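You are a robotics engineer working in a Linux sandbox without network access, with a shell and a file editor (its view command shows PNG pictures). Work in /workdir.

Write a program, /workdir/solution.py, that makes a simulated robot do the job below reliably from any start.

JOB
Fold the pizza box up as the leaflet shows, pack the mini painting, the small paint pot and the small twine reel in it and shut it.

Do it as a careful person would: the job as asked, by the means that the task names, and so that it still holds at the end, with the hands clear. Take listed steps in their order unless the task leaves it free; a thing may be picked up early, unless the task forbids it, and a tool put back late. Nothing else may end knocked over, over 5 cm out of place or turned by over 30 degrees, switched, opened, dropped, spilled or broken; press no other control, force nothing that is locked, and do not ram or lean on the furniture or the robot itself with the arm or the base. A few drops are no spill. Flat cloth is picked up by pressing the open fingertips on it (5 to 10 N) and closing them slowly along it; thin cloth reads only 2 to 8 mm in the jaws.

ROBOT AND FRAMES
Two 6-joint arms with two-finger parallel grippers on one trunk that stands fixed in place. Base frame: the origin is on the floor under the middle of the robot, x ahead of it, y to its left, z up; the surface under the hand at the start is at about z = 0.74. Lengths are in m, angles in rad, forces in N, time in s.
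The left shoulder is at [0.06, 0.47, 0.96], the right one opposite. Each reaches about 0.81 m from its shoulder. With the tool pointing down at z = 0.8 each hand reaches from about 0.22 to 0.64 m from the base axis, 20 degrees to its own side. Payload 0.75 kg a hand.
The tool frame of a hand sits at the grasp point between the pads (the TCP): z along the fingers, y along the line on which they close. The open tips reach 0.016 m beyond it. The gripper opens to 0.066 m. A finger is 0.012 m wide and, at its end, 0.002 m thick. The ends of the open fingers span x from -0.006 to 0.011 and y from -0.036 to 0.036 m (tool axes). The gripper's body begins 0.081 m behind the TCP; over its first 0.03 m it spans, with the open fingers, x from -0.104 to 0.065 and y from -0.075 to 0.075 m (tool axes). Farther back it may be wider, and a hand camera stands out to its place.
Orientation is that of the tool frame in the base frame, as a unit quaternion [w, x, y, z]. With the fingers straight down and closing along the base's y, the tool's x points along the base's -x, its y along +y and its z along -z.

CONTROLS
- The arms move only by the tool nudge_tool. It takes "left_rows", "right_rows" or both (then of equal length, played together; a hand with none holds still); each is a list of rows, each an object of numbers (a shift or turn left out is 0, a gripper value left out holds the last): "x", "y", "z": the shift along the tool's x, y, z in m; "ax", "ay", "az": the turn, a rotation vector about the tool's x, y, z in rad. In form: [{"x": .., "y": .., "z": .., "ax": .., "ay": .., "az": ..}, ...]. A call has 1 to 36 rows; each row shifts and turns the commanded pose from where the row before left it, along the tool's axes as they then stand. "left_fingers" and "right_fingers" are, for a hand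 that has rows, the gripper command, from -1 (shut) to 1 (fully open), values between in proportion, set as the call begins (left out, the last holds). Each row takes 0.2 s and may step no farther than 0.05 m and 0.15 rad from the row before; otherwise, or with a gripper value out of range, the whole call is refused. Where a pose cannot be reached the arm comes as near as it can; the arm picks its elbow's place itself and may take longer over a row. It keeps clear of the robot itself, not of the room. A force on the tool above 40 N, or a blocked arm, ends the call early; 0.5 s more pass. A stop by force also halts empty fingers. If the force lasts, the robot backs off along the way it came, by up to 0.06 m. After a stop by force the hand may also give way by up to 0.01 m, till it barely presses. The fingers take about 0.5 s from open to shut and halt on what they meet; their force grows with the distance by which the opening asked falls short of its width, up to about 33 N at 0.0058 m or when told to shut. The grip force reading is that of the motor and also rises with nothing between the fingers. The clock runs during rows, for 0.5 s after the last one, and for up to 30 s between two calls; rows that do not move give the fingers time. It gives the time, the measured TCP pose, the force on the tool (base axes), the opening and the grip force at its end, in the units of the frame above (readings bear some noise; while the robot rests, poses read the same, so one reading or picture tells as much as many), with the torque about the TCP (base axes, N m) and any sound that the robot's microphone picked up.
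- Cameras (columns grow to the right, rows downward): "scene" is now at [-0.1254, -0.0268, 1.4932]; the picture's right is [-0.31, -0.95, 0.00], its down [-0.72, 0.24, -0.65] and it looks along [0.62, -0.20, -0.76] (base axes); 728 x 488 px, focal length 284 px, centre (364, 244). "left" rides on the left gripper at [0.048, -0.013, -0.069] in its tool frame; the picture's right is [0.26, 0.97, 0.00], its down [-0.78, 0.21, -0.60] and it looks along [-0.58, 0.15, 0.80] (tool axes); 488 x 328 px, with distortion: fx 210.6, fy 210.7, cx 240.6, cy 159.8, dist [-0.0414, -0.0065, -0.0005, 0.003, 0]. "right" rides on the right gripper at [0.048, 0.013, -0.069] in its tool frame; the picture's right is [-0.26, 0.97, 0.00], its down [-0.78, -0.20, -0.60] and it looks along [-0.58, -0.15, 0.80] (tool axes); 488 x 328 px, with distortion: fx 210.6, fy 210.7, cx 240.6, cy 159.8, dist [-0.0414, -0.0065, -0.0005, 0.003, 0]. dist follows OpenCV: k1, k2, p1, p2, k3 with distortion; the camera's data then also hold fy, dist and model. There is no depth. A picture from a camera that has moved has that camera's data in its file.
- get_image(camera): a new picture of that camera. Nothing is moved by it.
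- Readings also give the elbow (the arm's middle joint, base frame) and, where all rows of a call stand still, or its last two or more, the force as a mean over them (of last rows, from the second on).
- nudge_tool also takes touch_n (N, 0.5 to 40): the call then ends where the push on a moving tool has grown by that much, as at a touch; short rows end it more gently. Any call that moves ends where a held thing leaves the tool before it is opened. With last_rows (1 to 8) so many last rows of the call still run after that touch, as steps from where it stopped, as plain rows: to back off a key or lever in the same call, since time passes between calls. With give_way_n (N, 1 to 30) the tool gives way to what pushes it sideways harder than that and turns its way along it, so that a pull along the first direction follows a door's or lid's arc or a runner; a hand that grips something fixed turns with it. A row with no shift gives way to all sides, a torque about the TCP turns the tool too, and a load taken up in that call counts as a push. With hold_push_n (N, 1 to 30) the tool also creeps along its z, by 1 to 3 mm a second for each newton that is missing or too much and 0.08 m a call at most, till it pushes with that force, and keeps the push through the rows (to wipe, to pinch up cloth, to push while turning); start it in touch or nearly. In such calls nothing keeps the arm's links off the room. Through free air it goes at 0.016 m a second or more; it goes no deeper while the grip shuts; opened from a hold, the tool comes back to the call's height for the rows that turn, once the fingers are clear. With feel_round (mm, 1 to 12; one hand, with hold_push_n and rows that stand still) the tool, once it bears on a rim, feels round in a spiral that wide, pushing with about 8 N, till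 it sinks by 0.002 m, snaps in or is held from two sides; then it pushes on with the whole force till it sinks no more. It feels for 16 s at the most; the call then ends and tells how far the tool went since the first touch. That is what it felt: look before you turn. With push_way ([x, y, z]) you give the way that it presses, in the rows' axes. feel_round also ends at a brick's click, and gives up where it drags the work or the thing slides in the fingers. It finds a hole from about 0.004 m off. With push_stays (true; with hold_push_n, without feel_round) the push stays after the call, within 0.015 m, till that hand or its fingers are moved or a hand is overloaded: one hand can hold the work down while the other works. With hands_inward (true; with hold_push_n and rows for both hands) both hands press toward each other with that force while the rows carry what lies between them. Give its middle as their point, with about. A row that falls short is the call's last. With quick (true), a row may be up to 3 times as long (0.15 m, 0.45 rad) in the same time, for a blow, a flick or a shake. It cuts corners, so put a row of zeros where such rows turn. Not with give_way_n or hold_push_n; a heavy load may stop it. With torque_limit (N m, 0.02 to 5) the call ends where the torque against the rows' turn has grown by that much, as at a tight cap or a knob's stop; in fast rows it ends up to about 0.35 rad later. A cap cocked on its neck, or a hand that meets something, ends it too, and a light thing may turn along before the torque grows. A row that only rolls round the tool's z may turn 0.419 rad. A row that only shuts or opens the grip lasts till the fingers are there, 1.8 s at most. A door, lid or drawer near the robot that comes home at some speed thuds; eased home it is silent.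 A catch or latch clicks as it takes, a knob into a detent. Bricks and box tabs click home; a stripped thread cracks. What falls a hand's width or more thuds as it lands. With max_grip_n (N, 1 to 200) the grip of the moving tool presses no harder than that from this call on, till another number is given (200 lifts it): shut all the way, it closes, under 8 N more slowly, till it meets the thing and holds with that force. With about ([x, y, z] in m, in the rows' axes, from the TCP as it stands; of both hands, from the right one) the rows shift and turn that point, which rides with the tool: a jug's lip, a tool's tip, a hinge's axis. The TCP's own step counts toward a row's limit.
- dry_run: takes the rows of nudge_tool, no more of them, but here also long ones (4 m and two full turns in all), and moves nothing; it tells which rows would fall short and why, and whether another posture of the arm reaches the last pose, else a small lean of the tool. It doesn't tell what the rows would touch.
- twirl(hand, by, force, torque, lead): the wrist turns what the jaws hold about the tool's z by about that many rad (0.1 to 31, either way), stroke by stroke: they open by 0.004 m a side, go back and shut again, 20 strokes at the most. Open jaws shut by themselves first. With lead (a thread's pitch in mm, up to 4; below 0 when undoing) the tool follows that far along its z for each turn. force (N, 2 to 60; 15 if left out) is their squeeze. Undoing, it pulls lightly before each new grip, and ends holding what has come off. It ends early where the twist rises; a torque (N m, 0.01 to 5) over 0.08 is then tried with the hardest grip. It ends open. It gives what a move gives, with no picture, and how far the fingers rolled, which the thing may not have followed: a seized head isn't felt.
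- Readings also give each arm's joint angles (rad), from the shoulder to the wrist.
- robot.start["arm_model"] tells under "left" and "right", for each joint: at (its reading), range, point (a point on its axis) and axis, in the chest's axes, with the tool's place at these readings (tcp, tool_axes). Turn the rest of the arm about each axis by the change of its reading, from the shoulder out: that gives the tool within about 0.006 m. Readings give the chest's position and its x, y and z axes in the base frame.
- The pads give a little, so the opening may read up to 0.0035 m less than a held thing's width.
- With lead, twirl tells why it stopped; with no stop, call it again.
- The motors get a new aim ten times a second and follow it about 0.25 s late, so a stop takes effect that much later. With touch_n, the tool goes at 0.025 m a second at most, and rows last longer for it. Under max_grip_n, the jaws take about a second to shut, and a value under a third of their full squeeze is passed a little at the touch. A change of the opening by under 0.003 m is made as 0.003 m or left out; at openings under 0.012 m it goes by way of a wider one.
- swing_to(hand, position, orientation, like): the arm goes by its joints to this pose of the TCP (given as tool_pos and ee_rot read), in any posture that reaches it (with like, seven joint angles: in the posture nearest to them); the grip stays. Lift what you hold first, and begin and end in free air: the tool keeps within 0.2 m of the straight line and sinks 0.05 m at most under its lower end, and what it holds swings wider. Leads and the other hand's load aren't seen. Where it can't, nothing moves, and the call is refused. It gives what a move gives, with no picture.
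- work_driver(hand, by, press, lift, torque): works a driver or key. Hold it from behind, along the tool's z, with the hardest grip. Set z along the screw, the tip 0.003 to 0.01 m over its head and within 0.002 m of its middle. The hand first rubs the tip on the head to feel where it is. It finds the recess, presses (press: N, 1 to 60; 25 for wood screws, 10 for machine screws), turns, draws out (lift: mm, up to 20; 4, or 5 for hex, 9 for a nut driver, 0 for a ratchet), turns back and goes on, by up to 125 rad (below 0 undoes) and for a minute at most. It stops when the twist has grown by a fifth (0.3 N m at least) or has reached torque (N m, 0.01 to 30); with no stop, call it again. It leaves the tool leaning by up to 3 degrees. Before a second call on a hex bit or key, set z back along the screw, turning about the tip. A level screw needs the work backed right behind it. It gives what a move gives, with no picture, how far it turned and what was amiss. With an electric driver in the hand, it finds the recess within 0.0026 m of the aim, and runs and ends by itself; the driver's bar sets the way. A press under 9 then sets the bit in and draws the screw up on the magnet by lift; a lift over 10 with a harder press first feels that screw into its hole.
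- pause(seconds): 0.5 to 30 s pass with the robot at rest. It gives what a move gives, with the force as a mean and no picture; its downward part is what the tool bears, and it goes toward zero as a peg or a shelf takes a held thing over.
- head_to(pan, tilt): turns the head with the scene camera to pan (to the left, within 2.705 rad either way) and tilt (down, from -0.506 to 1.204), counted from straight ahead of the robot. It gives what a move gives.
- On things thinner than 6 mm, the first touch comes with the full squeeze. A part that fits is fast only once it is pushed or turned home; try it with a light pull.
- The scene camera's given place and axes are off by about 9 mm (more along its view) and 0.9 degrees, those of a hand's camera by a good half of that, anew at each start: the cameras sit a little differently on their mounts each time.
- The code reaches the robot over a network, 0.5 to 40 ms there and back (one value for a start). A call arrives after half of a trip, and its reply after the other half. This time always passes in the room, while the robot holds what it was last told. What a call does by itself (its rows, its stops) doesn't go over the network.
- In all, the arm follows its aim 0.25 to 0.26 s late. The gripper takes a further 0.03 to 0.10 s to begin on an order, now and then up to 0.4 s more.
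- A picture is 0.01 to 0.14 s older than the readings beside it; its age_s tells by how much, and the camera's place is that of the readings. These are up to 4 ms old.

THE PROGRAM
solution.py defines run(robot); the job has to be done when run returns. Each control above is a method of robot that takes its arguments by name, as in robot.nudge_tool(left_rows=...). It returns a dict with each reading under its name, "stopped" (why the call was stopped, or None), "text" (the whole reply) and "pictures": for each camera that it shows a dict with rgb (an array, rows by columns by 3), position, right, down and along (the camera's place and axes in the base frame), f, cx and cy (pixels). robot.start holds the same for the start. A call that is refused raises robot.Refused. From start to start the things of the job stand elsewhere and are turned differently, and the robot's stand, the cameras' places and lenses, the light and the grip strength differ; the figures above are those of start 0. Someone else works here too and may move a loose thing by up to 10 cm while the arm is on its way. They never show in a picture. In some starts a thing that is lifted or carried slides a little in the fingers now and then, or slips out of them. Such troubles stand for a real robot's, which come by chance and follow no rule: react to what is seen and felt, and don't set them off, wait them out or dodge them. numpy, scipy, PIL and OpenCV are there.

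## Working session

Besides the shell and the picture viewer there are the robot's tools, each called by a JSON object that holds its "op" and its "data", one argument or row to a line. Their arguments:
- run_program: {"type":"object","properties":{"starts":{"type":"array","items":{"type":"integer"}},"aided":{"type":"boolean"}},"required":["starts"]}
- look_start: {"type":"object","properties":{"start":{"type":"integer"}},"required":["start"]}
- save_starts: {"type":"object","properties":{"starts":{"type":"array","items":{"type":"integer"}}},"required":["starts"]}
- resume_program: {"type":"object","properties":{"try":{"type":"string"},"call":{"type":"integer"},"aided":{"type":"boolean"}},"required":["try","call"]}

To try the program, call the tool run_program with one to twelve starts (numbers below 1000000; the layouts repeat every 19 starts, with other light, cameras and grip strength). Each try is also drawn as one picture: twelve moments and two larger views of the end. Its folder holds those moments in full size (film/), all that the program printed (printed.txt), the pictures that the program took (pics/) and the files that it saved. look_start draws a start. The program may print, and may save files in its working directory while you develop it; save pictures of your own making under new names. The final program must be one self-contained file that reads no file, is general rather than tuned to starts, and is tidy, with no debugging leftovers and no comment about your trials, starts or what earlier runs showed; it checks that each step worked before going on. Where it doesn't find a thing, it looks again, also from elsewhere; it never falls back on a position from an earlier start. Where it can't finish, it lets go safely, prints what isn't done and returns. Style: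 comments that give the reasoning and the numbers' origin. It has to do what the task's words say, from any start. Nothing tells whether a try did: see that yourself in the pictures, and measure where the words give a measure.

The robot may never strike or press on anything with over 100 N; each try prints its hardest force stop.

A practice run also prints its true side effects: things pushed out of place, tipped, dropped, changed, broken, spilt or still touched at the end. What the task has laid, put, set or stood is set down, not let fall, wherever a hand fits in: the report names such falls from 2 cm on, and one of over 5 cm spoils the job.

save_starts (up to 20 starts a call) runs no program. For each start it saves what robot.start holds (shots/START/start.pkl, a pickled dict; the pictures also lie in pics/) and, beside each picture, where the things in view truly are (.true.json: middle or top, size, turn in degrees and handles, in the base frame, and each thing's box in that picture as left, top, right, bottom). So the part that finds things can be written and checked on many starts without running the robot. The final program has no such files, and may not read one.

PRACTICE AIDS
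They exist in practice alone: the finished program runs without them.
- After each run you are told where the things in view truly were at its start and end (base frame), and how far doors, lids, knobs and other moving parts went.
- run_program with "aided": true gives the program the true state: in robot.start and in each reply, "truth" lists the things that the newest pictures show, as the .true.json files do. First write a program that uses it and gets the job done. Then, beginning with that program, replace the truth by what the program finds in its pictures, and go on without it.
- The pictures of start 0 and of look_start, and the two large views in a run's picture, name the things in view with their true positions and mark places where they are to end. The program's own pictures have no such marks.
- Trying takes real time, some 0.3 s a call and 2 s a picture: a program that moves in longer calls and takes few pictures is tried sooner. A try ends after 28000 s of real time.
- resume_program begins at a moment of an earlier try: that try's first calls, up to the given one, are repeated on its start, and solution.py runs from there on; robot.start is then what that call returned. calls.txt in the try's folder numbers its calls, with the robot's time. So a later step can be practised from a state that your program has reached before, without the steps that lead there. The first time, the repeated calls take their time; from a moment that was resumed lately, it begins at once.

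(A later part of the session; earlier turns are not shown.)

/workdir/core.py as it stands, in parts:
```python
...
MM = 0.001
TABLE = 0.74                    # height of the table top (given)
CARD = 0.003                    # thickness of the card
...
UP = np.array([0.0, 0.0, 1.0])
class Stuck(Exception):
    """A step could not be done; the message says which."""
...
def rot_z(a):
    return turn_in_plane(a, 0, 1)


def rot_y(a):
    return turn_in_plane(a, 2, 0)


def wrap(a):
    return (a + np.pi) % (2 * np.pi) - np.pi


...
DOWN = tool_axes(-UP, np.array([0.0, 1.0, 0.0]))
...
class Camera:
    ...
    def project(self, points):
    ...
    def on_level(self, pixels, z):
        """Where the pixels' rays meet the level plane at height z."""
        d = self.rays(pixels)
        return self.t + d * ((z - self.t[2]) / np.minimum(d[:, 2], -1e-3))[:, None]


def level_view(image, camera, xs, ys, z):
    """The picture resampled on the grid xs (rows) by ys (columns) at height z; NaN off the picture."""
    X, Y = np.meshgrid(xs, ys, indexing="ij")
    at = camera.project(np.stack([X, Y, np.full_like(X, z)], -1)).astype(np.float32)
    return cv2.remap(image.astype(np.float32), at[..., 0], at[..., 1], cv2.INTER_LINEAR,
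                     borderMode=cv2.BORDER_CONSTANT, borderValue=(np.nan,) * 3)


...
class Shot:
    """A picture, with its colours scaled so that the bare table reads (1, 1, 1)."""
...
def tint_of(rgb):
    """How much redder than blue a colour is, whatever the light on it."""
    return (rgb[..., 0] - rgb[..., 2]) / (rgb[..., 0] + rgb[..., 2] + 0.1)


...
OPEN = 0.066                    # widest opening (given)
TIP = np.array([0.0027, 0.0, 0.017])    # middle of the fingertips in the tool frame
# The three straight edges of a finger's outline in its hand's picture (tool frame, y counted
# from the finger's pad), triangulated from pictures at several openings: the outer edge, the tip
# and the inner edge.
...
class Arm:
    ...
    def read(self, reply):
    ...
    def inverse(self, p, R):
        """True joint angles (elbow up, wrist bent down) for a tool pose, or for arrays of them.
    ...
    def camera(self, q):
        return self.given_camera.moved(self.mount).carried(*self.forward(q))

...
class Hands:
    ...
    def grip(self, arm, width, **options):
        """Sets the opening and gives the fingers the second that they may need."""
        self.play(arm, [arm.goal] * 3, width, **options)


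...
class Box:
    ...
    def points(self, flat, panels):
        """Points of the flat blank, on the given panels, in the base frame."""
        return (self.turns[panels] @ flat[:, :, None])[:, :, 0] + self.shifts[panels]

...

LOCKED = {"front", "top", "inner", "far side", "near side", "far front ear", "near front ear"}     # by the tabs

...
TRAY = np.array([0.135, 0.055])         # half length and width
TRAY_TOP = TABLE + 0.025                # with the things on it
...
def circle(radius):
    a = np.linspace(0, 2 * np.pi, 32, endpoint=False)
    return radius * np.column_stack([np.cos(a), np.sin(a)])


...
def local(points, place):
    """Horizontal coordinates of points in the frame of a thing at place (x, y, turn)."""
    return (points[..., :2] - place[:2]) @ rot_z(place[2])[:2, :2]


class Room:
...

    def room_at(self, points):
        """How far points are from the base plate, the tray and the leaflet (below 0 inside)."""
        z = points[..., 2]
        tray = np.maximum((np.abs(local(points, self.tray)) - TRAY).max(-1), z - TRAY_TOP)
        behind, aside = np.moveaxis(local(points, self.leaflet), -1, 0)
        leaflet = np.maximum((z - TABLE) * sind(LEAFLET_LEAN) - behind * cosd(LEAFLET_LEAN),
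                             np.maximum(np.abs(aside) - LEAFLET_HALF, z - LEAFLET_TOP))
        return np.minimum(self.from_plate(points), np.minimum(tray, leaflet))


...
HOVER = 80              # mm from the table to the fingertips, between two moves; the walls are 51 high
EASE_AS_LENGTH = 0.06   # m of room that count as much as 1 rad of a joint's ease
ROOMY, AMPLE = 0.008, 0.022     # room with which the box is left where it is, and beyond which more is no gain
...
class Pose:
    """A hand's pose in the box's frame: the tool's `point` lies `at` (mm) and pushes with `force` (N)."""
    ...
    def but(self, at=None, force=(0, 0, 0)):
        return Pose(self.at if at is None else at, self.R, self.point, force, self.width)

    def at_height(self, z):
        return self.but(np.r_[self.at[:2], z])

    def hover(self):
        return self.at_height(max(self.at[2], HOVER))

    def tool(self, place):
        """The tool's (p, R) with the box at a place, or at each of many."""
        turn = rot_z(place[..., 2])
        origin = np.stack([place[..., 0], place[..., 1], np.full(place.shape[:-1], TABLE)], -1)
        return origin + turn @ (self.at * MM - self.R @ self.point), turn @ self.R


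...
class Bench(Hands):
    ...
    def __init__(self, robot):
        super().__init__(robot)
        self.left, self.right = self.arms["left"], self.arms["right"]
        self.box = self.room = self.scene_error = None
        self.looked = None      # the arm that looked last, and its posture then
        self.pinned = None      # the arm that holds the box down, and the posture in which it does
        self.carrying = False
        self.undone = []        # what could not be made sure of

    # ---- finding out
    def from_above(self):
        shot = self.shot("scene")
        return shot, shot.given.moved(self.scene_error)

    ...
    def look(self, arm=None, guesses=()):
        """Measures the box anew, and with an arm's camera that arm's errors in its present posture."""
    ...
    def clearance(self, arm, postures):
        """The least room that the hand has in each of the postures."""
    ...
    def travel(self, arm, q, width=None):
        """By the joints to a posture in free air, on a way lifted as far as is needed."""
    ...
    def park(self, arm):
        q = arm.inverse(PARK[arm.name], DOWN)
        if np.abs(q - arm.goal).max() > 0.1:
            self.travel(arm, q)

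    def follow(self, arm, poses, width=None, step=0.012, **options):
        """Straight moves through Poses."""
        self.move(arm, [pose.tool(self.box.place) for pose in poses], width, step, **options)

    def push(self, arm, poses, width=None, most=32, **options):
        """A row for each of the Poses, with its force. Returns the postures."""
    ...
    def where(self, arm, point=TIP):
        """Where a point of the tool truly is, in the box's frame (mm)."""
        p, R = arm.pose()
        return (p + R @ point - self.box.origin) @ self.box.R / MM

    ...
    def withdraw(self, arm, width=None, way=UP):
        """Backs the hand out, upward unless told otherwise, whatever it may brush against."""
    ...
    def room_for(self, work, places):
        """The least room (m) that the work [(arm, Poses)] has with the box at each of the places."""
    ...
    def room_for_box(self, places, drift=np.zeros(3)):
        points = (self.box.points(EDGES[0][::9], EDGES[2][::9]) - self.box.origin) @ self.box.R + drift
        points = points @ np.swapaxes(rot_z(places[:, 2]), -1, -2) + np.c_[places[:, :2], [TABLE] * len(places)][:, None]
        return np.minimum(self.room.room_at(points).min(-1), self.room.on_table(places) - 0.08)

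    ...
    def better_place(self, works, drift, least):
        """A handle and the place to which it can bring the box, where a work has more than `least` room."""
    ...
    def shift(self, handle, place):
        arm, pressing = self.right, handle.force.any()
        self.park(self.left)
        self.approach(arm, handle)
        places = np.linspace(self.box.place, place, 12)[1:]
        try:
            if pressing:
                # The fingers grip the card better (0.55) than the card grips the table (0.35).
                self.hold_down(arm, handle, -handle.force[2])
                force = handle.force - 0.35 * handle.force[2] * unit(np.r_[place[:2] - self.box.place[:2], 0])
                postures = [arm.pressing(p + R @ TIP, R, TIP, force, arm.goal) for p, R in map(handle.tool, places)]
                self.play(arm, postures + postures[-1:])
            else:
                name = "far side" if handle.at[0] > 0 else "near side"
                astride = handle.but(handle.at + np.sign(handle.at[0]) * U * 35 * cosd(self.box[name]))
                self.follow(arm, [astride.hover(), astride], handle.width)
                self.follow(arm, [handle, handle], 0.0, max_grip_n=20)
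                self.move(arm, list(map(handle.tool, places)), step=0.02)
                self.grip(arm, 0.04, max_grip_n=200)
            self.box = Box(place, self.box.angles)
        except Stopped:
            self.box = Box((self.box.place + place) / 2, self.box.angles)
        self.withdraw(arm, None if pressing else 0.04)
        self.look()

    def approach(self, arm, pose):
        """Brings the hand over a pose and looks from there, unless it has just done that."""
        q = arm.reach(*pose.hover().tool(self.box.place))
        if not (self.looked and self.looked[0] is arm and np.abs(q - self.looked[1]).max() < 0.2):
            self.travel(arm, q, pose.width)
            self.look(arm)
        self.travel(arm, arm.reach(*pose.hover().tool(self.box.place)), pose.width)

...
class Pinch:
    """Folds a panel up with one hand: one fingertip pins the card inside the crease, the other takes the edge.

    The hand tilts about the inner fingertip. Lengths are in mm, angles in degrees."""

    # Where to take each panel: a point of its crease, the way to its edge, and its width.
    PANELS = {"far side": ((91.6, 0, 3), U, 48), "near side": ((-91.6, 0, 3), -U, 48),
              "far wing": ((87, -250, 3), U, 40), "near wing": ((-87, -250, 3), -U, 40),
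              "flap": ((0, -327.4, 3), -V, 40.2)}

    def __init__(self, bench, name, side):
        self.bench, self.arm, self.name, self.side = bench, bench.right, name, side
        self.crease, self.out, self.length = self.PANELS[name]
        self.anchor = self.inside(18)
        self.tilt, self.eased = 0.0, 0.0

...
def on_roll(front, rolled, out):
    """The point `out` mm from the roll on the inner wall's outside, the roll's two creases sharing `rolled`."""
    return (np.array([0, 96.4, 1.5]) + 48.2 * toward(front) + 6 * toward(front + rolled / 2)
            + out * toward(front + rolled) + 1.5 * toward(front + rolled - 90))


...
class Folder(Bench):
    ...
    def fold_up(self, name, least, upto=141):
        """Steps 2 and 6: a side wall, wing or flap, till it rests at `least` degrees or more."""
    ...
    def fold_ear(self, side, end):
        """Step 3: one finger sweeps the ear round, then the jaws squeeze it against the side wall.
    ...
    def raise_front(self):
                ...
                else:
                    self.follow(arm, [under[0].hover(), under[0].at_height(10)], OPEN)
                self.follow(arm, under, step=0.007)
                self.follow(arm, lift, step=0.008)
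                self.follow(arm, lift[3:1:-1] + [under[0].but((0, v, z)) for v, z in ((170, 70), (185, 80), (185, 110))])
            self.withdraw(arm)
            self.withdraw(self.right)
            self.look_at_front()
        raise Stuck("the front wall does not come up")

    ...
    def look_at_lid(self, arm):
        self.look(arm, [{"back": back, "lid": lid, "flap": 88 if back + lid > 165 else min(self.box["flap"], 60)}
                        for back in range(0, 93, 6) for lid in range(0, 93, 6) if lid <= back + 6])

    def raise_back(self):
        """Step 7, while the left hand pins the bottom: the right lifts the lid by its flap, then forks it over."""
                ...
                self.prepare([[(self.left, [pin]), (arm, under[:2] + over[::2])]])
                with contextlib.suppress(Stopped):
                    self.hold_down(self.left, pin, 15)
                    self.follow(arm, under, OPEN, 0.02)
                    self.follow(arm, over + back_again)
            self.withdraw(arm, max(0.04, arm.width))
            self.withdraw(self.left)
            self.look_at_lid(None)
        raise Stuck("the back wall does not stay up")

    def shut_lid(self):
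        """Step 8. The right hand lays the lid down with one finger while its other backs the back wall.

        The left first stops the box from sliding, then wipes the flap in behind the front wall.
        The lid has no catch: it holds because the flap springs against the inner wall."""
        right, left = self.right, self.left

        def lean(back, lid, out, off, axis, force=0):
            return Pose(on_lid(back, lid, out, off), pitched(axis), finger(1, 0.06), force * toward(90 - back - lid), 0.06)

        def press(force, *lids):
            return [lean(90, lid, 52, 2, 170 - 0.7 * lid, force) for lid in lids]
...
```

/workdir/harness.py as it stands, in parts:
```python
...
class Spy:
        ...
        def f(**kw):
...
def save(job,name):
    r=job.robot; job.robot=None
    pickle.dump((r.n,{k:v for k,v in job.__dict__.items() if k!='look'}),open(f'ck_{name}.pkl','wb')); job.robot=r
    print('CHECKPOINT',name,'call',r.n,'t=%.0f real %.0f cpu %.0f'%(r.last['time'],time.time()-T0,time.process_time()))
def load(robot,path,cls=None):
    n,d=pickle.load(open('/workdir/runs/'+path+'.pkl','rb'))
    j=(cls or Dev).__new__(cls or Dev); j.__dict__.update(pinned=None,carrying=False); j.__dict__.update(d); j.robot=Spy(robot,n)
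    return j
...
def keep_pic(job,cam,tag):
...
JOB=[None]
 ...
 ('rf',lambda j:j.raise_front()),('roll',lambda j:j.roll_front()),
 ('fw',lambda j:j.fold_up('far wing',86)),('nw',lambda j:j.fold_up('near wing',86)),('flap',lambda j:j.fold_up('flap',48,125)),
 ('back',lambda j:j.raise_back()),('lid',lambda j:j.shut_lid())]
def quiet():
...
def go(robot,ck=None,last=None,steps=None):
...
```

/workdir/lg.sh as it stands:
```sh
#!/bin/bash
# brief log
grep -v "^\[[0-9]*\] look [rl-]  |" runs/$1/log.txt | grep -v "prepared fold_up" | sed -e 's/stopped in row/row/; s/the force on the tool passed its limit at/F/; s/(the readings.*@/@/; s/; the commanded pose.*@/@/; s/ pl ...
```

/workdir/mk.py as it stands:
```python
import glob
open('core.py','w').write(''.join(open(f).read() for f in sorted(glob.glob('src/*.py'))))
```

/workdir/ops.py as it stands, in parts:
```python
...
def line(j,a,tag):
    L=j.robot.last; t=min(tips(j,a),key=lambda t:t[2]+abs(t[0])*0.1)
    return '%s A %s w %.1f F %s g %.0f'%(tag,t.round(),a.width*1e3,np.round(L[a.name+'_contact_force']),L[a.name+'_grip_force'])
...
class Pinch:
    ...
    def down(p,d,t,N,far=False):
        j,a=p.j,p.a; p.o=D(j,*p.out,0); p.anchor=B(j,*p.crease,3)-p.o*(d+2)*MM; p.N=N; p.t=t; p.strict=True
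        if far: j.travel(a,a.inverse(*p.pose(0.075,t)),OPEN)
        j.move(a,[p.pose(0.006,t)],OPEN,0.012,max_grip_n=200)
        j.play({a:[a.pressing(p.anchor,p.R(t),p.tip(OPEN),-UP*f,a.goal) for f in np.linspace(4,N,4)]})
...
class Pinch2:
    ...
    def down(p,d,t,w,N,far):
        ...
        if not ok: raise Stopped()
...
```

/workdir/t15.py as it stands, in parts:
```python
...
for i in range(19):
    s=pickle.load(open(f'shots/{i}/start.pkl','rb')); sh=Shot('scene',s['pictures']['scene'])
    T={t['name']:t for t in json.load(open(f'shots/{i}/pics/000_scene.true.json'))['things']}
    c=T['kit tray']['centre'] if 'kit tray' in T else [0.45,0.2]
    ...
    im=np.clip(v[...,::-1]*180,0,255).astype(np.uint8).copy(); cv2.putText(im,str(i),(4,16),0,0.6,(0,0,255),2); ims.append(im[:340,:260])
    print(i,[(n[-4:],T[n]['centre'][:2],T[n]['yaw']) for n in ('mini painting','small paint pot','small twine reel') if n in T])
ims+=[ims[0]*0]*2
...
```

View /workdir/tmp/m.png

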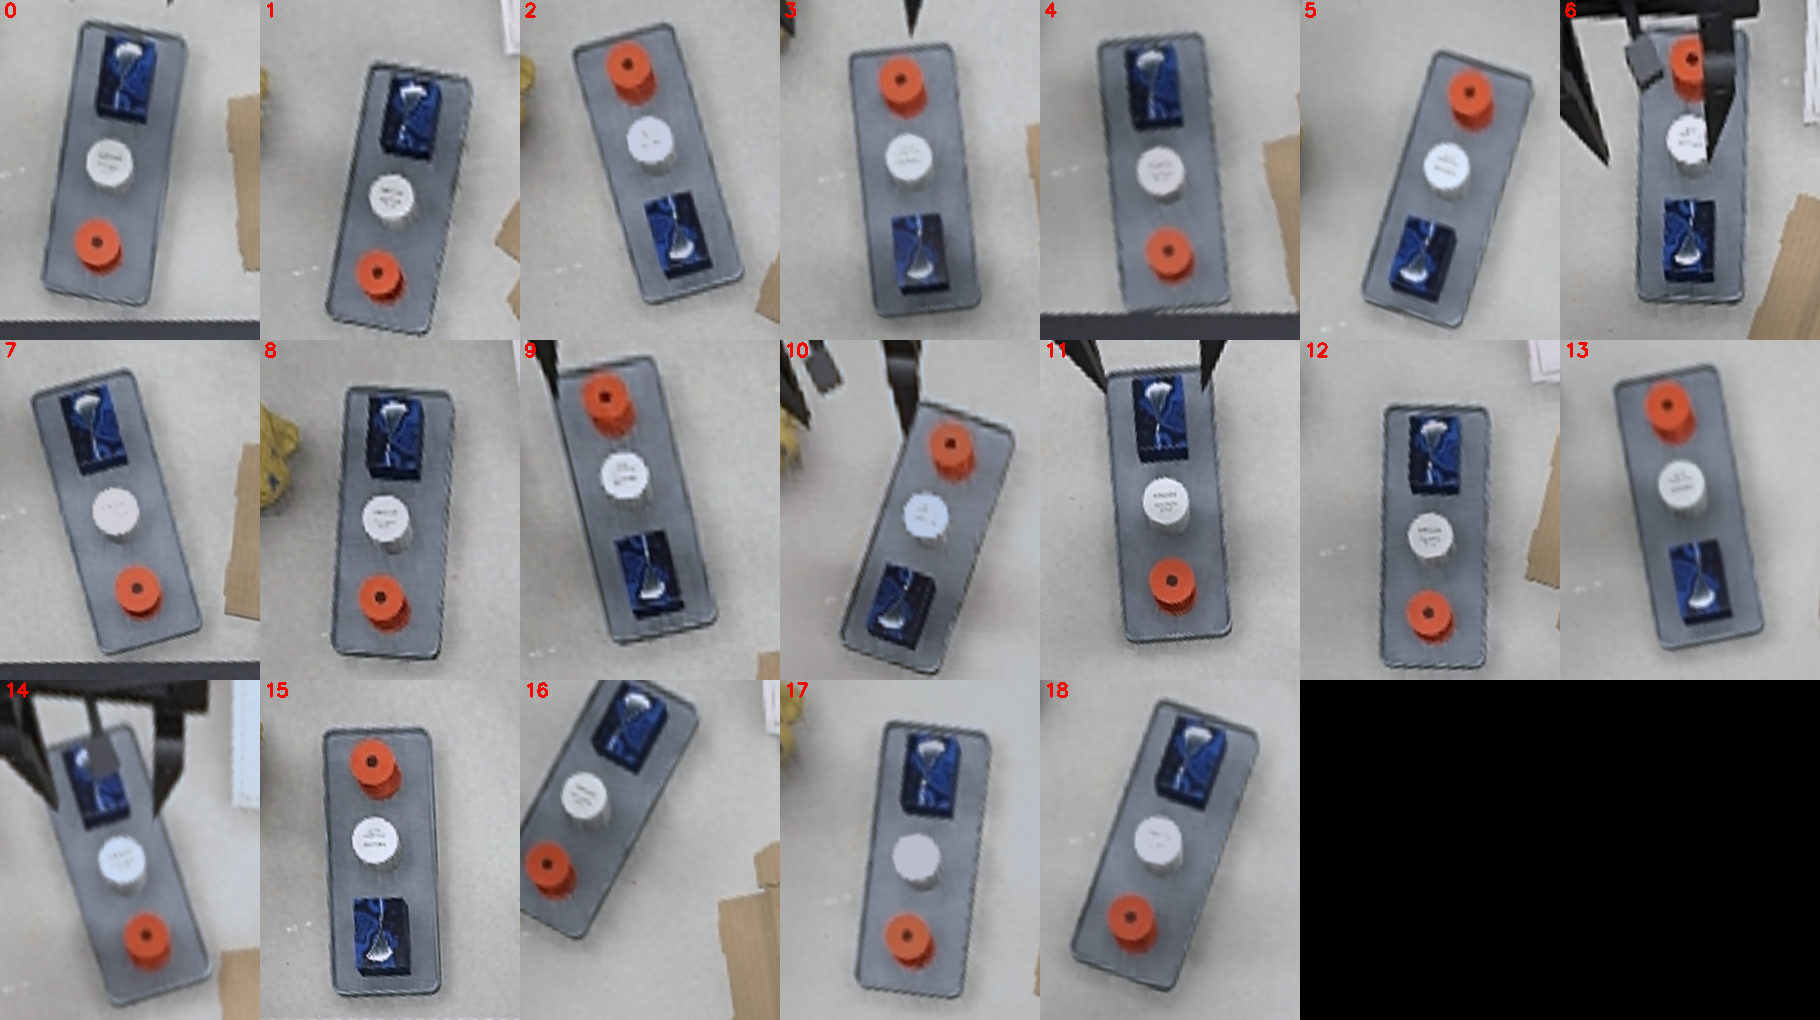

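```bash
cd /workdir; cat > src/g_pack.py <<'EOF'


# ---------------------------------------------------------------- packing

class Thing:
    """Something to pack. Seen from above it is a rectangle of `half` its length and width, or a disc of `radius`.

    likeness(rgb) is higher on it than round it by 1 or more; with `sides` that goes for its side faces too.
    spot is its place in the box (mm), clear of where wings and flap come down."""

    def __init__(self, name, height, spot, likeness, sides=True, half=(0.0, 0.0), radius=0.0):
        self.name, self.height, self.spot, self.likeness, self.sides = name, height, spot, likeness, sides
        self.half, self.radius = np.array(half), radius
        self.across = 2 * (half[1] + radius)
        if radius:
            self.normals = circle(1.0)
            self.outline = self.normals * radius
        else:
            self.normals = np.repeat([[1, 0], [0, 1], [-1, 0], [0, -1]], 8, axis=0)
            along = np.tile(np.linspace(-0.8, 0.8, 8), 4)[:, None]
            self.outline = (self.normals + along * self.normals[:, ::-1]) * half
        self.place = None       # x, y and turn
        self.fallen = False

    def find(self, shot, camera, near, reach):
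        """Slides its outline over a top view within `reach` m of `near`. Tells whether it was found."""
        cell, top = 0.002 if shot.name == "scene" else 0.001, TABLE + CARD + self.height
        n, pad = int(reach / cell), int(0.1 / cell)
        steps = np.arange(-n - pad, n + pad + 1) * cell
        view = self.likeness(level_view(shot.rgb, camera, near[0] + steps, near[1] + steps, top))
        foot = camera.on_level(camera.project(np.r_[near[:2], TABLE + CARD]), top)[0, :2] - near[:2]
        foot = np.clip(foot, -0.035, 0.035) * self.sides
        turns = np.radians([0] if self.radius else range(0, 180, 4))
        scores = np.zeros((len(turns), 2 * n + 1, 2 * n + 1), np.float32)
        for score, turn in zip(scores, rot_z(turns)[:, :2, :2]):
            for point, normal in zip(self.outline @ turn.T, self.normals @ turn.T):
                at = (point + foot * (normal @ foot > 0)) / cell + pad
                inner, outer = (view[i:, j:][:2 * n + 1, :2 * n + 1]
                                for i, j in np.round([at - 2 * normal, at + 2 * normal]).astype(int))
                score += np.nan_to_num(np.clip(inner - outer, -1, 1)) / len(self.outline)
        if scores.max() < 0.45:
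            return False
        # The best fit is a plateau some cells wide: take its middle.
        best = np.argwhere(scores > scores.max() - 0.08)
        best = best[np.abs(best - np.unravel_index(scores.argmax(), scores.shape))[:, 1:].max(1) < 6]
        self.place = np.r_[near[:2] + (best[:, 1:].mean(0) - n) * cell, np.angle(np.exp(2j * turns[best[:, 0]]).sum()) / 2]
        return True

    def room_at(self, points):
        aside = np.linalg.norm(np.maximum(np.abs(local(points, self.place)) - self.half, 0), axis=-1) - self.radius
        return np.maximum(aside, points[..., 2] - TABLE - CARD - self.height)

    def lies_in(self, box):
        """Whether it is in the box with room for the wings at its sides and the flap at its front."""
        u, v = local(self.outline @ rot_z(self.place[2])[:2, :2].T + self.place[:2], box.place).T / MM
        return np.abs(u).max() < 76 and -86 < v.min() and v.max() < 72


def things_to_pack():
    """The sizes are the given ones. The painting is deep blue, the reel orange, and the pot's top is
    whiter than whatever it stands on, if only by a tenth on the table."""
    return [Thing("mini painting", 0.017, (-30, -30), lambda rgb: np.clip(-8 * tint_of(rgb), 0, 2.4), half=(0.035, 0.025)),
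            Thing("small paint pot", 0.021, (37, -25), lambda rgb: 14 * np.maximum(rgb[..., 2], 0.55), False, radius=0.0225),
            Thing("small twine reel", 0.020, (0, 39), lambda rgb: np.clip(8 * tint_of(rgb[..., [0, 2, 1]]), 0, 2.4), radius=0.022)]


GRIP = TIP - [0, 0, 0.006]      # the point between the pads that is brought to a thing's middle
GRIP_HEIGHT = 14                # mm over the table: the fingertips then clear the tray's floor by 4 mm
LEANS = np.radians(np.arange(0, 41, 8))


def holding(turn, lean):
    """A tool whose fingers point down and `lean` toward `turn`, closing on a level line."""
    return rot_z(turn) @ rot_y(-lean) @ DOWN


class Job(Folder):
    """Adds the packing, by the left hand, to the folding."""

    def __init__(self, robot):
        super().__init__(robot)
        self.things = things_to_pack()

    def locate(self, thing):
        """Finds a thing with the scene camera, and failing that with the hand's from round where it was."""
        near = self.room.tray if thing.place is None else thing.place
        for reach in (0.15, 0.4):
            if thing.find(*self.from_above(), near, reach):
                return
            for arm in self.arms.values():
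                self.park(arm)
        arm = self.left
        for middle, step in itertools.product((near, self.box.place), np.r_[[[0, 0]], circle(0.07)[::8]]):
            at = np.r_[middle[:2] + step, TABLE + 0.15]
            R = holding(np.arctan2(*(at - arm.shoulder)[1::-1]), 0.5)
            q = arm.inverse(at, R)
            if arm.ease(q) > 0 and self.clearance(arm, [q])[0] > 0.02:
                self.travel(arm, q, OPEN)
                if self.find_from_hand(thing, at, 0.12):
                    return
        raise Stuck("the %s is not found" % thing.name)

    def find_from_hand(self, thing, near, reach):
        shot = self.shot("left")
        return thing.find(shot, self.left.camera(shot.joints + self.left.offsets), near, reach)

    def room_to_hold(self, thing, place, turns):
        """The room that the hand has when it holds a thing at a place, for each of the turns and LEANS."""
        arm, R = self.left, holding(turns[:, None], LEANS)
        p = np.r_[place[:2], TABLE + GRIP_HEIGHT * MM] - R @ GRIP
        q = arm.inverse(p, R)
        hull = arm.hull(q, OPEN)
        uv, z = local(hull, self.box.place), hull[..., 2] - TABLE
        inside = np.abs(local(place, self.box.place)).max() < 0.09
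        walls = np.maximum(0.088 - np.abs(uv).max(-1) if inside else np.abs(uv).max(-1) - 0.098, z - 0.052)
        lid = 0.8 * (uv[..., 1] + 0.1 + 0.7 * z)        # it rises behind the box at some 50 degrees
        rooms = [walls, lid, self.room.room_at(hull, tray=False)]
        rooms += [other.room_at(hull) for other in self.things if other is not thing]
        ease = np.minimum(arm.ease(q), arm.ease(arm.inverse(p + UP * (HOVER - GRIP_HEIGHT) * MM, R)))
        return np.minimum(np.min(rooms, axis=(0, -1)), ease * EASE_AS_LENGTH)

    def plan_holds(self, thing):
        """The hand's orientation for taking a thing and its Pose for setting it down.

        Where it can, the hand leans the same for both, so that the thing comes down level."""
        ways = np.radians(np.arange(0, 360, 15 if thing.radius else 180))
        spot = self.box.origin + self.box.R @ np.r_[thing.spot, 0] * MM
        take = self.room_to_hold(thing, thing.place, thing.place[2] + ways)
        put = self.room_to_hold(thing, spot, self.box.place[2] + np.pi / 2 + ways)
        a, b = take.max(0)[:, None], put.max(0)[None]
        merit = np.minimum(np.minimum(a, b), 0.015) + 0.02 * (a + b) - 0.03 * np.abs(LEANS[:, None] - LEANS)
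        i, j = np.unravel_index(merit.argmax(), merit.shape)
        return (holding(thing.place[2] + ways[take[:, i].argmax()], LEANS[i]),
                Pose((*thing.spot, GRIP_HEIGHT - 1), holding(np.pi / 2 + ways[put[:, j].argmax()], LEANS[j]), GRIP))

    def holds(self, thing):
        return abs(self.left.width - thing.across) < 0.007

    def take(self, thing, R):
        """Looks from just over the thing, since it may have been moved, and lifts it. Tells whether it has it."""
        arm = self.left

        def over(z):
            return np.r_[thing.place[:2], TABLE + z * MM] - R @ GRIP, R

        turn = thing.place[2]
        self.travel(arm, arm.reach(*over(HOVER)), OPEN)
        for z in (HOVER, 45):
            self.move(arm, [over(z)] * 2)
            if not self.find_from_hand(thing, thing.place, 0.025) or abs(wrap(2 * (thing.place[2] - turn))) > 0.5:
                return False
        self.move(arm, [over(40)] + [over(GRIP_HEIGHT)] * 2, step=0.007)
        self.grip(arm, 0.0, max_grip_n=16)
        self.grip(arm, 0.0)
        if not self.holds(thing):
            return False
        self.carrying, thing.fallen = True, True    # till it has been set down
        self.move(arm, [over(HOVER)])
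        return self.holds(thing)

    def set_down(self, thing, pose):
        arm = self.left
        self.approach(arm, pose, None)
        self.follow(arm, [pose.at_height(pose.at[2] + 8)], step=0.008)
        # It may have slid in the fingers: go on a little, with a light push.
        self.push(arm, [pose.but(force=-UP * 1.5)] + [pose.but(pose.at - 3 * UP, -UP * 3)] * 2)
        thing.fallen = not self.holds(thing)
        thing.place = np.r_[(self.box.origin + self.box.R @ pose.at * MM)[:2], 0]

    def let_go(self, thing):
        """Opens a little and lifts the hand; a thing that is still in the air is lowered first."""
        arm = self.left
        self.carrying = False
        if thing.fallen and self.holds(thing):
            p, R = arm.pose()
            with contextlib.suppress(Stopped):
                self.move(arm, [(np.r_[p[:2], TABLE + GRIP_HEIGHT * MM + (R @ -GRIP)[2]], R)], step=0.005, touch_n=15)
        if thing.fallen:
            thing.place = np.r_[arm.pose()[0][:2], 0]
        width = min(OPEN, max(arm.width, thing.across) + 0.014)
        with contextlib.suppress(Stopped):
            self.grip(arm, width, max_grip_n=200)
        self.withdraw(arm, width)

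    def pack(self):
        """Puts the things in, in the order named, till one look shows all of them in the box."""
        spots = [Pose((*thing.spot, GRIP_HEIGHT), holding(np.radians(-75), LEANS[2 + (thing.spot[1] < 0)]), GRIP)
                 for thing in self.things]
        for _ in range(16):
            self.park(self.left)
            self.look()
            for thing in self.things:
                self.locate(thing)
            left_over = [thing for thing in self.things if thing.fallen or not thing.lies_in(self.box)]
            if not left_over:
                return
            if self.make_room([[(self.left, spots)]]):
                continue
            thing = left_over[0]
            R, pose = self.plan_holds(thing)
            try:
                with contextlib.suppress(Stopped):
                    if self.take(thing, R):
                        self.set_down(thing, pose)
            finally:
                self.let_go(thing)
        raise Stuck("the %s is not in the box" % left_over[0].name)

    def steps(self):
        """The leaflet's steps, with the packing before its last."""
        return [("finding the blank", self.survey),
                ("the far side wall", lambda: self.fold_up("far side", 80)),
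                ("the near side wall", lambda: self.fold_up("near side", 79)),
                ("the near back ear", lambda: self.fold_ear("near", "back")),
                ("the far back ear", lambda: self.fold_ear("far", "back")),
                ("the far front ear", lambda: self.fold_ear("far", "front")),
                ("the near front ear", lambda: self.fold_ear("near", "front")),
                ("the front wall", self.raise_front),
                ("the inner wall", self.roll_front),
                # The wings have to stand upright to go in. The flap has to stay well short of that, to hold the lid.
                ("the far wing", lambda: self.fold_up("far wing", 85)),
                ("the near wing", lambda: self.fold_up("near wing", 85)),
                ("the flap", lambda: self.fold_up("flap", 44, 125)),
                ("the back wall", self.raise_back),
                ("the packing", self.pack),
                ("shutting the lid", self.shut_lid)]

    def stand_clear(self):
        self.pinned = None
        for arm in self.arms.values():
            with contextlib.suppress(Stuck, Stopped, self.robot.Refused):
                if arm.pose()[0][2] < TABLE + HOVER * MM:
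                    self.withdraw(arm, max(arm.width, 0.04))
                if self.room:
                    self.park(arm)


def run(robot):
    job = Job(robot)
    steps, failures = job.steps(), 0
    while steps and failures < 3:
        try:
            if failures and job.scene_error is not None:
                job.look()
            steps[0][1]()
            steps, failures = steps[1:], 0
        except (Stuck, Stopped, robot.Refused) as trouble:
            print("Trouble with %s: %s" % (steps[0][0], trouble))
            failures += 1
            job.stand_clear()
    job.stand_clear()
    print("Not done: " + ", ".join(name for name, _ in steps) if steps else "The box is folded, packed and shut.")
EOF
python3 - <<'EOF'
s=open('/workdir/src/d_room.py').read()
s=s.replace('''    def room_at(self, points):
        """How far points are from the base plate, the tray and the leaflet (below 0 inside)."""
        z = points[..., 2]
        tray = np.maximum((np.abs(local(points, self.tray)) - TRAY).max(-1), z - TRAY_TOP)
''','''    def room_at(self, points, tray=True):
        """How far points are from the base plate, the tray and the leaflet (below 0 inside)."""
        z = points[..., 2]
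        tray = np.maximum((np.abs(local(points, self.tray)) - TRAY).max(-1), z - TRAY_TOP) if tray else 1.0
''')
open('/workdir/src/d_room.py','w').write(s)
s=open('/workdir/src/e_job.py').read()
a=s.index('    def approach(')
s=s[:a]+'''    def approach(self, arm, pose, width):
        """Brings the hand over a pose and looks from there, unless it has just done that."""
        q = arm.reach(*pose.hover().tool(self.box.place))
        if not (self.looked and self.looked[0] is arm and np.abs(q - self.looked[1]).max() < 0.2):
            self.travel(arm, q, width)
            self.look(arm)
        self.travel(arm, arm.reach(*pose.hover().tool(self.box.place)), width)

    def rooms(self, works, drift):
        here = self.box.place[None]
        return np.minimum([self.room_for(work, here)[0] for work in works], self.room_for_box(here, drift)[0] + ROOMY)

    def make_room(self, works, drift=np.zeros(3)):
        """Moves the box if none of the works [(arm, Poses)] has room enough. Tells whether it did.

        drift is how the work may push the box along."""
        room = self.rooms(works, drift).max()
        # The arm would have to reach over a lid that stands upright.
        if room < ROOMY and self.box["back"] + self.box["lid"] < 70:
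            move = self.better_place(works, drift, room + 0.004)
            if move:
                self.shift(*move)
                return True
        return False

    def prepare(self, works, drift=np.zeros(3)):
        """Makes room for one of the works and brings its hands over their first poses. Returns its number."""
        for _ in range(6):
            if self.make_room(works, drift):
                continue
            room = self.rooms(works, drift)
            if room.max() < -0.012:
                raise Stuck("there is no room to work in")
            chosen = int(np.argmax(np.minimum(room, AMPLE)))
            for arm in self.arms.values():
                if all(arm is not used for used, _ in works[chosen]):
                    self.park(arm)
            for arm, poses in works[chosen]:
                self.approach(arm, poses[0], poses[0].width)
            if self.rooms(works, drift)[chosen] > min(room[chosen], ROOMY) - 0.004:     # else it has been moved meanwhile
                return chosen
        raise Stuck("the box does not stay where it is put")
'''
s=s.replace("self.approach(arm, handle)\n","self.approach(arm, handle, handle.width)\n").replace('''        self.undone = []        # what could not be made sure of
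''','')
open('/workdir/src/e_job.py','w').write(s)
s=open('/workdir/src/f_fold.py').read()
s=s.replace("for lid in range(0, 93, 6) if lid <= back + 6])","for lid in range(0, 97, 6) if lid <= back + 6])")
open('/workdir/src/f_fold.py','w').write(s)
s=open('/workdir/harness.py').read()
s=s.replace("j.__dict__.update(pinned=None,carrying=False); j.__dict__.update(d);","j.__dict__.update(pinned=None,carrying=False,things=things_to_pack()); pl=d.pop('things',None); j.__dict__.update(d); [setattr(t,'place',p) for t,p in zip(j.things,pl or [])];")
s=s.replace("{k:v for k,v in job.__dict__.items() if k!='look'}","{k:[t.place for t in v] if k=='things' else v for k,v in job.__dict__.items() if k!='look'}")
s=s.replace("('back',lambda j:j.raise_back()),","('back',lambda j:j.raise_back()),('pack',lambda j:j.pack()),")
s=s.replace("'far wing',86","'far wing',85").replace("'near wing',86","'near wing',85").replace("'flap',48,125","'flap',44,125")
s+='''
_find=Thing.find
def logged_find(t,shot,camera,near,reach):
    ok=_find(t,shot,camera,near,reach); j=JOB[0]
    if j is None: return ok
    T=j.robot.fresh.get(t.name); e=''
    if ok and T: e='err %s'%(np.round((t.place[:2]-T['centre'][:2])*1e3))+(' turn %.0f'%np.degrees(wrap(2*(t.place[2]-np.radians(T['yaw']+90)))/2) if not t.radius else '')+(' tilt %s'%T['tilt'] if T.get('tilt') else '')
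    if not ok or shot.name!='scene' or (T and np.abs(t.place[:2]-T['centre'][:2]).max()>0.006): print('[%d] find'%j.robot.n,t.name.split()[-1],shot.name,np.round(t.place*[1e3,1e3,57.3]) if ok else 'NONE %s'%(T and T['centre']),e)
    if shot.name!='scene' or not ok:
        keep_pic(j,shot.name,t.name.split()[-1]); pickle.dump((j.robot.raw[shot.name],camera,near,reach,t.name,T),open('find_%04d.pkl'%j.robot.n,'wb'))
    return ok
Thing.find=logged_find
_plan=Job.plan_holds
def logged_plan(j,t):
    R,pose=_plan(j,t); f=lambda R:'turn %.0f lean %.0f'%(np.degrees(np.arctan2(-R[0,1],R[1,1])),np.degrees(np.arccos(-R[2,2])))
    print('[%d] plan'%j.robot.n,t.name,'take',f(R),'put',f(pose.R)); return R,pose
Job.plan_holds=logged_plan
_let=Job.let_go
def logged_let(j,t):
    print('[%d] let go'%j.robot.n,t.name,'fallen',t.fallen,'w %.1f'%(j.left.width*1e3),'at',j.where(j.left,GRIP),'F',j.robot.last['left_contact_force']); _let(j,t)
Job.let_go=logged_let
'''
open('/workdir/harness.py','w').write(s)
EOF
python3 mk.py; cat > t16.py <<'EOF'
import pickle,json,numpy as np,cv2,time
from core import *
np.set_printoptions(precision=0,suppress=True,linewidth=200)
for i in range(19):
    s=pickle.load(open(f'shots/{i}/start.pkl','rb')); sh=Shot('scene',s['pictures']['scene'])
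    T={t['name']:t for t in json.load(open(f'shots/{i}/pics/000_scene.true.json'))['things']}
    c=np.array(T['small paint pot']['centre']); out=[]; t0=time.time()
    for t in things_to_pack():
        ok=t.find(sh,sh.given,c,0.4 if i%2 else 0.15)
        out.append((np.r_[(t.place[:2]-T[t.name]['centre'][:2])*1e3,np.degrees(wrap(2*(t.place[2]-np.radians(T[t.name]['yaw']+90)))/2)*(not t.radius)]) if ok and t.name in T else ok)
    print(i,*out,'%.1f'%(time.time()-t0))
EOF
python3 t16.py
```

```text
0 [19. 18. -1.] [15. 18.  0.] [15. 17.  0.] 0.1
1 [-18.  -3.   1.] [-20.  -5.   0.] [-15.  -6.   0.] 0.6
2 [20. -0. -1.] [18. -4. -0.] [18. -4. -0.] 0.1
3 [ 3.  2. -0.] [ 0. -0. -0.] [ 0. -1. -0.] 0.6
4 [11. 11. -1.] [ 6. 10. -0.] [ 8.  9. -0.] 0.1
5 [ -3. -13.  -2.] [ -8. -14.   0.] [ -9. -14.   0.] 0.6
6 [17.  1.  0.] [17.  3.  0.] [20.  4.  0.] 0.1
7 [10. 18. -0.] [ 6. 17. -0.] [ 7. 16. -0.] 0.6
8 [-0.  4. -1.] [-2.  2.  0.] [1. 4. 0.] 0.1
9 [21. 24. -2.] [22. 22. -0.] [26. 23. -0.] 0.6
10 [-14. -13.  -3.] [-18. -14.   0.] [-20. -13.   0.] 0.1
11 [19.  5. -1.] [16.  5. -0.] [17.  5. -0.] 0.6
12 [-18.   0.   0.] [-19.  -3.   0.] [-14.  -2.   0.] 0.1
13 [15.  7.  1.] [13.  6. -0.] [15.  7. -0.] 0.6
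14 [ 1.  9. -7.] [-3. 10. -0.] [-2. 11. -0.] 0.1
15 [-1. 14. -2.] [-3. 13. -0.] [-3. 14. -0.] 0.6
16 [ 9. -9. -4.] [  8. -10.   0.] [ 11. -10.   0.] 0.1
17 [ 4. -9.  1.] [ 1. -8.  0.] [ 3. -8.  0.] 0.6
18 [20.  7.  0.] [16.  9.  0.] [14.  9.  0.] 0.1
```

```bash
cd /workdir; cat > solution.py <<'EOF'
import sys; sys.path.insert(0,'/workdir')
from harness import *
def run(robot): go(robot)
EOF
```

```text
(no output)
```

{"op": "resume_program", "data": {
  "try": "096_start18",
  "call": 773,
  "aided": true
}}

```text
start 18: the program ran to its end; ended at 1361 s after 161 calls; force stops 0; side effects: none; picture: runs/099_start18/film.png
truly, at the start (base frame, m): pizza box middle [0.5, -0.242, 0.741], turned 178.0 degrees; mini painting middle [0.53, 0.095, 0.752], turned -110.0 degrees; pizza box inside top [0.5, -0.244, 0.743], turned 178.0 degrees; small paint pot middle [0.445, 0.125, 0.754], turned -110.0 degrees; small twine reel middle [0.372, 0.152, 0.754], turned -110.0 degrees; pizza box right side middle [0.384, -0.237, 0.741], turned to 0.0 degrees (shut 90.0, open 0.0); pizza box right front ear middle [0.39, -0.115, 0.741], turned to -0.0 degrees (shut 90.0, open 0.0); pizza box front wall middle [0.505, -0.121, 0.741], turned to -0.0 degrees (shut 90.0, open 0.0); pizza box right back ear middle [0.38, -0.357, 0.741], turned to 0.0 degrees (shut 90.0, open 0.0); pizza box wall top middle [0.506, -0.094, 0.741], turned to -0.0 degrees (shut 90.0, open 0.0); pizza box back wall middle [0.495, -0.363, 0.741], turned to -0.0 degrees (shut 90.0, open 0.0); pizza box inner wall middle [0.507, -0.067, 0.741], turned to 0.0 degrees (shut 90.0, open 0.0); kit tray middle [0.454, 0.122, 0.745], turned -110.0 degrees; pizza box left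 side middle [0.615, -0.247, 0.741], turned to 0.0 degrees (shut 90.0, open 0.0); pizza box left front ear middle [0.62, -0.124, 0.741], turned to -0.0 degrees (shut 90.0, open 0.0); pizza box left back ear middle [0.61, -0.367, 0.741], turned to 0.0 degrees (shut 90.0, open 0.0)
truly, at the end (base frame, m): pizza box middle [0.351, -0.061, 0.741], turned 176.0 degrees; mini painting middle [0.53, 0.095, 0.752], turned -110.0 degrees; pizza box inside top [0.351, -0.063, 0.743], turned 176.0 degrees; small paint pot middle [0.445, 0.125, 0.754], turned -110.0 degrees; small twine reel middle [0.372, 0.152, 0.754], turned -110.0 degrees; pizza box lid flap middle [0.332, -0.329, 0.916], turned to 42.6 degrees (shut 90.0, open 0.0); kit tray middle [0.455, 0.122, 0.745], turned -110.0 degrees; pizza box lid middle [0.337, -0.262, 0.833], turned to 8.8 degrees (shut 90.0, open 0.0); pizza box left lid wing middle [0.425, -0.258, 0.849], turned to 86.0 degrees (shut 90.0, open 0.0); pizza box right lid wing middle [0.25, -0.245, 0.849], turned to 88.5 degrees (shut 90.0, open 0.0); pizza box wall top middle [0.358, 0.032, 0.79], turned to 80.1 degrees (shut 90.0, open 0.0); pizza box front wall middle [0.358, 0.035, 0.766], turned to 89.5 degrees (shut 90.0, open 0.0); pizza box left side middle [0.443, -0.068, 0.766], turned to 88.7 degrees (shut 90.0, open 0.0); pizza box inner wall middle [0.358, 0.028, 0.767], turned to 98.9 degrees (shut 90.0, open 0.0); pizza box back wall middle [0.343, -0.177, 0.755], turned to 35.4 degrees (shut 90.0, open 0.0); yellow t-shirt middle [0.615, 0.355, 0.762], its own corners (two of the hem, then the upper outer ends) [[0.666, 0.378, 0.743], [0.611, 0.349, 0.742], [0.583, 0.417, 0.741], [0.659, 0.24, 0.741]], the middle of its top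 edge [0.57, 0.32, 0.742], 22% lying open
truly, parts that move: pizza box right side turns from 90 (shut) to 0 (open) degrees: 0 at the start, 0 to 88.7 on the way, 88.7 at the end; pizza box right front ear turns from 90 (shut) to 0 (open) degrees: -0 at the start, -0 to 89.6 on the way, 89.6 at the end; pizza box front wall turns from 90 (shut) to 0 (open) degrees: -0 at the start, -0 to 89.5 on the way, 89.5 at the end; pizza box right back ear turns from 90 (shut) to 0 (open) degrees: 0 at the start, 0 to 93.1 on the way, 93.1 at the end; pizza box wall top turns from 90 (shut) to 0 (open) degrees: -0 at the start, -0 to 80.1 on the way, 80.1 at the end; pizza box back wall turns from 90 (shut) to 0 (open) degrees: -0 at the start, -0 to 35.4 on the way, 35.4 at the end; pizza box inner wall turns from 90 (shut) to 0 (open) degrees: 0 at the start, 0 to 98.9 on the way, 98.9 at the end; pizza box left side turns from 90 (shut) to 0 (open) degrees: 0 at the start, 0 to 88.7 on the way, 88.7 at the end
FAILED in pack Stuck('the mini painting is not in the box') 
[934] end fS=89 nS=89 nFE=90 fBE=92 nBE=93 F=90 T=80 I=99 B=35 L=9 fW=86 nW=88 P=43 [351. -61.  -4.]
```

```bash
cd /workdir; ./lg.sh 099_start18 220 | head -90; cat runs/099_start18/printed.txt | tail
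```

```text
from 096_start18/ck_back
[775] look - fBE=97(+5) | at [355. -62. -4.] share 0.88
[778] plan mini painting take turn -22 lean 16 put turn -90 lean 16
[781] find painting left [558. 99. 69.] turn 89
[781] let go mini painting fallen False w 66.0 at [166.3 164. 79.6] F [-6.2, 5.4, 0.9]
[785] look - fBE=97(+5) | at [355. -62. -4.] share 0.88
[786] find painting scene [536. 95. -22.] turn -2
[788] plan mini painting take turn -22 lean 16 put turn -90 lean 16
[791] find painting left NONE [0.53, 0.095, 0.752] 
[791] let go mini painting fallen False w 66.0 at [168.5 167.2 79.7] F [-7.9, 6.3, 1.6]
[795] look - fBE=97(+5) | at [355. -62. -4.] share 0.87
[796] find painting scene [537. 94. -22.] turn -2
[798] plan mini painting take turn -22 lean 16 put turn -90 lean 16
[801] find painting left [558. 98. 68.] turn 88
[801] let go mini painting fallen False w 66.0 at [168.5 167.8 77.7] F [-7.4, 4.9, 1.8]
[805] look - fBE=97(+5) | at [355. -62. -4.] share 0.88
[806] find painting scene [537. 95. -22.] turn -2
[808] plan mini painting take turn -22 lean 16 put turn -90 lean 16
[811] find painting left [558. 98. 69.] turn 89
[811] let go mini painting fallen False w 66.0 at [168.5 171.3 80.1] F [-6.9, 5.7, 2.1]
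[815] look - fBE=97(+5) | at [355. -62. -4.] share 0.88
[816] find painting scene [537. 94. -22.] turn -2
[818] plan mini painting take turn -22 lean 16 put turn -90 lean 16
[821] find painting left NONE [0.53, 0.095, 0.752] 
[821] let go mini painting fallen False w 66.0 at [170. 167.1 80.8] F [-8.1, 6.5, 1.0]
[825] look - fBE=97(+5) | at [355. -62. -4.] share 0.87
[826] find painting scene [537. 95. -23.] turn -3
[828] plan mini painting take turn -23 lean 16 put turn -90 lean 16
[831] find painting left NONE [0.53, 0.095, 0.752] 
[831] let go mini painting fallen False w 66.0 at [170.1 166.1 80.8] F [-8.1, 7.4, 1.9]
[835] look - fBE=97(+5) | at [355. -62. -4.] share 0.88
[836] find painting scene [536. 95. -23.] turn -3
[838] plan mini painting take turn -23 lean 16 put turn -90 lean 16
[841] find painting left [557. 98. 67.] turn 87
[841] let go mini painting fallen False w 66.0 at [168.6 165.4 83.1] F [-6.7, 5.8, 0.9]
[845] look - fBE=97(+5) | at [355. -62. -4.] share 0.87
[846] find painting scene [537. 95. -22.] turn -2
[848] plan mini painting take turn -22 lean 16 put turn -90 lean 16
[851] find painting left [547. 102. 70.] turn 90
[851] let go mini painting fallen False w 66.0 at [167.5 167.3 80.7] F [-7.8, 5.9, 2.0]
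[855] look - fBE=97(+5) | at [355. -62. -4.] share 0.87
[856] find painting scene [537. 95. -23.] turn -3
[858] plan mini painting take turn -23 lean 16 put turn -90 lean 16
[861] find painting left [557. 98. 67.] turn 87
[861] let go mini painting fallen False w 66.0 at [169.9 165.8 79.1] F [-8.3, 6.3, 1.4]
[865] look - fBE=97(+5) | at [355. -62. -4.] share 0.87
[866] find painting scene [537. 95. -23.] turn -3
[868] plan mini painting take turn -23 lean 16 put turn -90 lean 16
[871] find painting left [547. 103. 69.] turn 89
[871] let go mini painting fallen False w 66.0 at [168. 165.1 79. ] F [-7.8, 6.2, 1.4]
[875] look - fBE=97(+5) | at [355. -62. -4.] share 0.87
[876] find painting scene [536. 95. -23.] turn -3
[878] plan mini painting take turn -23 lean 16 put turn -90 lean 16
[881] find painting left NONE [0.53, 0.095, 0.752] 
[881] let go mini painting fallen False w 66.0 at [171.8 171.1 78.2] F [-8.8, 6.0, 1.9]
[885] look - fBE=97(+5) | at [355. -62. -4.] share 0.87
[886] find painting scene [537. 94. -22.] turn -2
[888] plan mini painting take turn -22 lean 16 put turn -90 lean 16
[891] find painting left [558. 98. 67.] turn 87
[891] let go mini painting fallen False w 66.0 at [168.4 165.1 80.8] F [-6.1, 6.8, 1.5]
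[895] look - fBE=97(+5) | at [355. -62. -4.] share 0.87
[896] find painting scene [536. 95. -22.] turn -2
[898] plan mini painting take turn -22 lean 16 put turn -90 lean 16
[901] find painting left NONE [0.53, 0.095, 0.752] 
[901] let go mini painting fallen False w 66.0 at [168.1 169.7 80.3] F [-8.6, 6.4, 1.2]
[905] look - fBE=97(+5) | at [355. -62. -4.] share 0.88
[906] find painting scene [537. 94. -22.] turn -2
[908] plan mini painting take turn -22 lean 16 put turn -90 lean 16
[911] find painting left NONE [0.53, 0.095, 0.752] 
[911] let go mini painting fallen False w 66.0 at [169.9 168.9 79.4] F [-7.0, 4.3, 0.9]
[915] look - fBE=97(+5) | at [355. -62. -4.] share 0.87
[916] find painting scene [536. 95. -23.] turn -3
[918] plan mini painting take turn -23 lean 16 put turn -90 lean 16
[921] find painting left [547. 102. 69.] turn 89
[921] let go mini painting fallen False w 66.0 at [167.2 168. 79.9] F [-8.1, 6.3, 1.9]
[925] look - fBE=97(+5) | at [355. -62. -4.] share 0.87
[926] find painting scene [536. 95. -22.] turn -2
[928] plan mini painting take turn -22 lean 16 put turn -90 lean 16
[931] find painting left [557. 98. 68.] turn 88
[931] let go mini painting fallen False w 66.0 at [169.7 167.8 80.6] F [-7.4, 6.9, 2.1]
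FAILED in pack Stuck('the mini painting is not in the box') 
[934] end fS=89 nS=89 nFE=90 fBE=92 nBE=93 F=90 T=80 I=99 B=35 L=9 fW=86 nW=88 P=43 [351. -61. -4.]
FAILED in pack Stuck('the mini painting is not in the box') 
[934] end fS=89 nS=89 nFE=90 fBE=92 nBE=93 F=90 T=80 I=99 B=35 L=9 fW=86 nW=88 P=43 [351. -61.  -4.]
```

```bash
cd /workdir; cat > t17.py <<'EOF'
import pickle,sys,numpy as np,cv2
from core import *
rows=[]
for f in sys.argv[1:]:
    raw,cam,near,reach,name,T=pickle.load(open(f,'rb')); sh=Shot('left' if raw['rgb'].shape[0]<400 else 'scene',raw); t=[t for t in things_to_pack() if t.name==name][0]
    ok=t.find(sh,cam,near,reach); print(f,ok,t.place,T and T['centre'],np.median(sh.rgb.reshape(-1,3),0))
    st=np.arange(-164,164)*0.0005; v=np.nan_to_num(level_view(sh.rgb,cam,near[0]+st,near[1]+st,TABLE+CARD+t.height))
    a=np.clip(v[...,::-1]*180,0,255).astype(np.uint8).copy(); L=t.likeness(v); b=np.clip((L-L.min())/np.ptp(L)*255,0,255).astype(np.uint8)[...,None].repeat(3,2)
    if ok:
        for p in t.outline@rot_z(t.place[2])[:2,:2].T+t.place[:2]: cv2.circle(a,tuple(((p-near[:2])/0.0005+164).astype(int)[::-1].tolist()),2,(0,255,0),-1)
    rows.append(np.hstack([cv2.resize(raw['rgb'][...,::-1],(488,328)),a,b]))
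cv2.imwrite('tmp/m.png',np.vstack(rows))
EOF
python3 t17.py runs/099_start18/find_07*.pkl
```

```text
runs/099_start18/find_0781.pkl True [0.55777632 0.09879605 1.19786033] [0.53, 0.095, 0.752] [0.7777778  0.76878613 0.7654321 ]
runs/099_start18/find_0791.pkl False None [0.53, 0.095, 0.752] [0.7777778  0.7732558  0.77018636]
```

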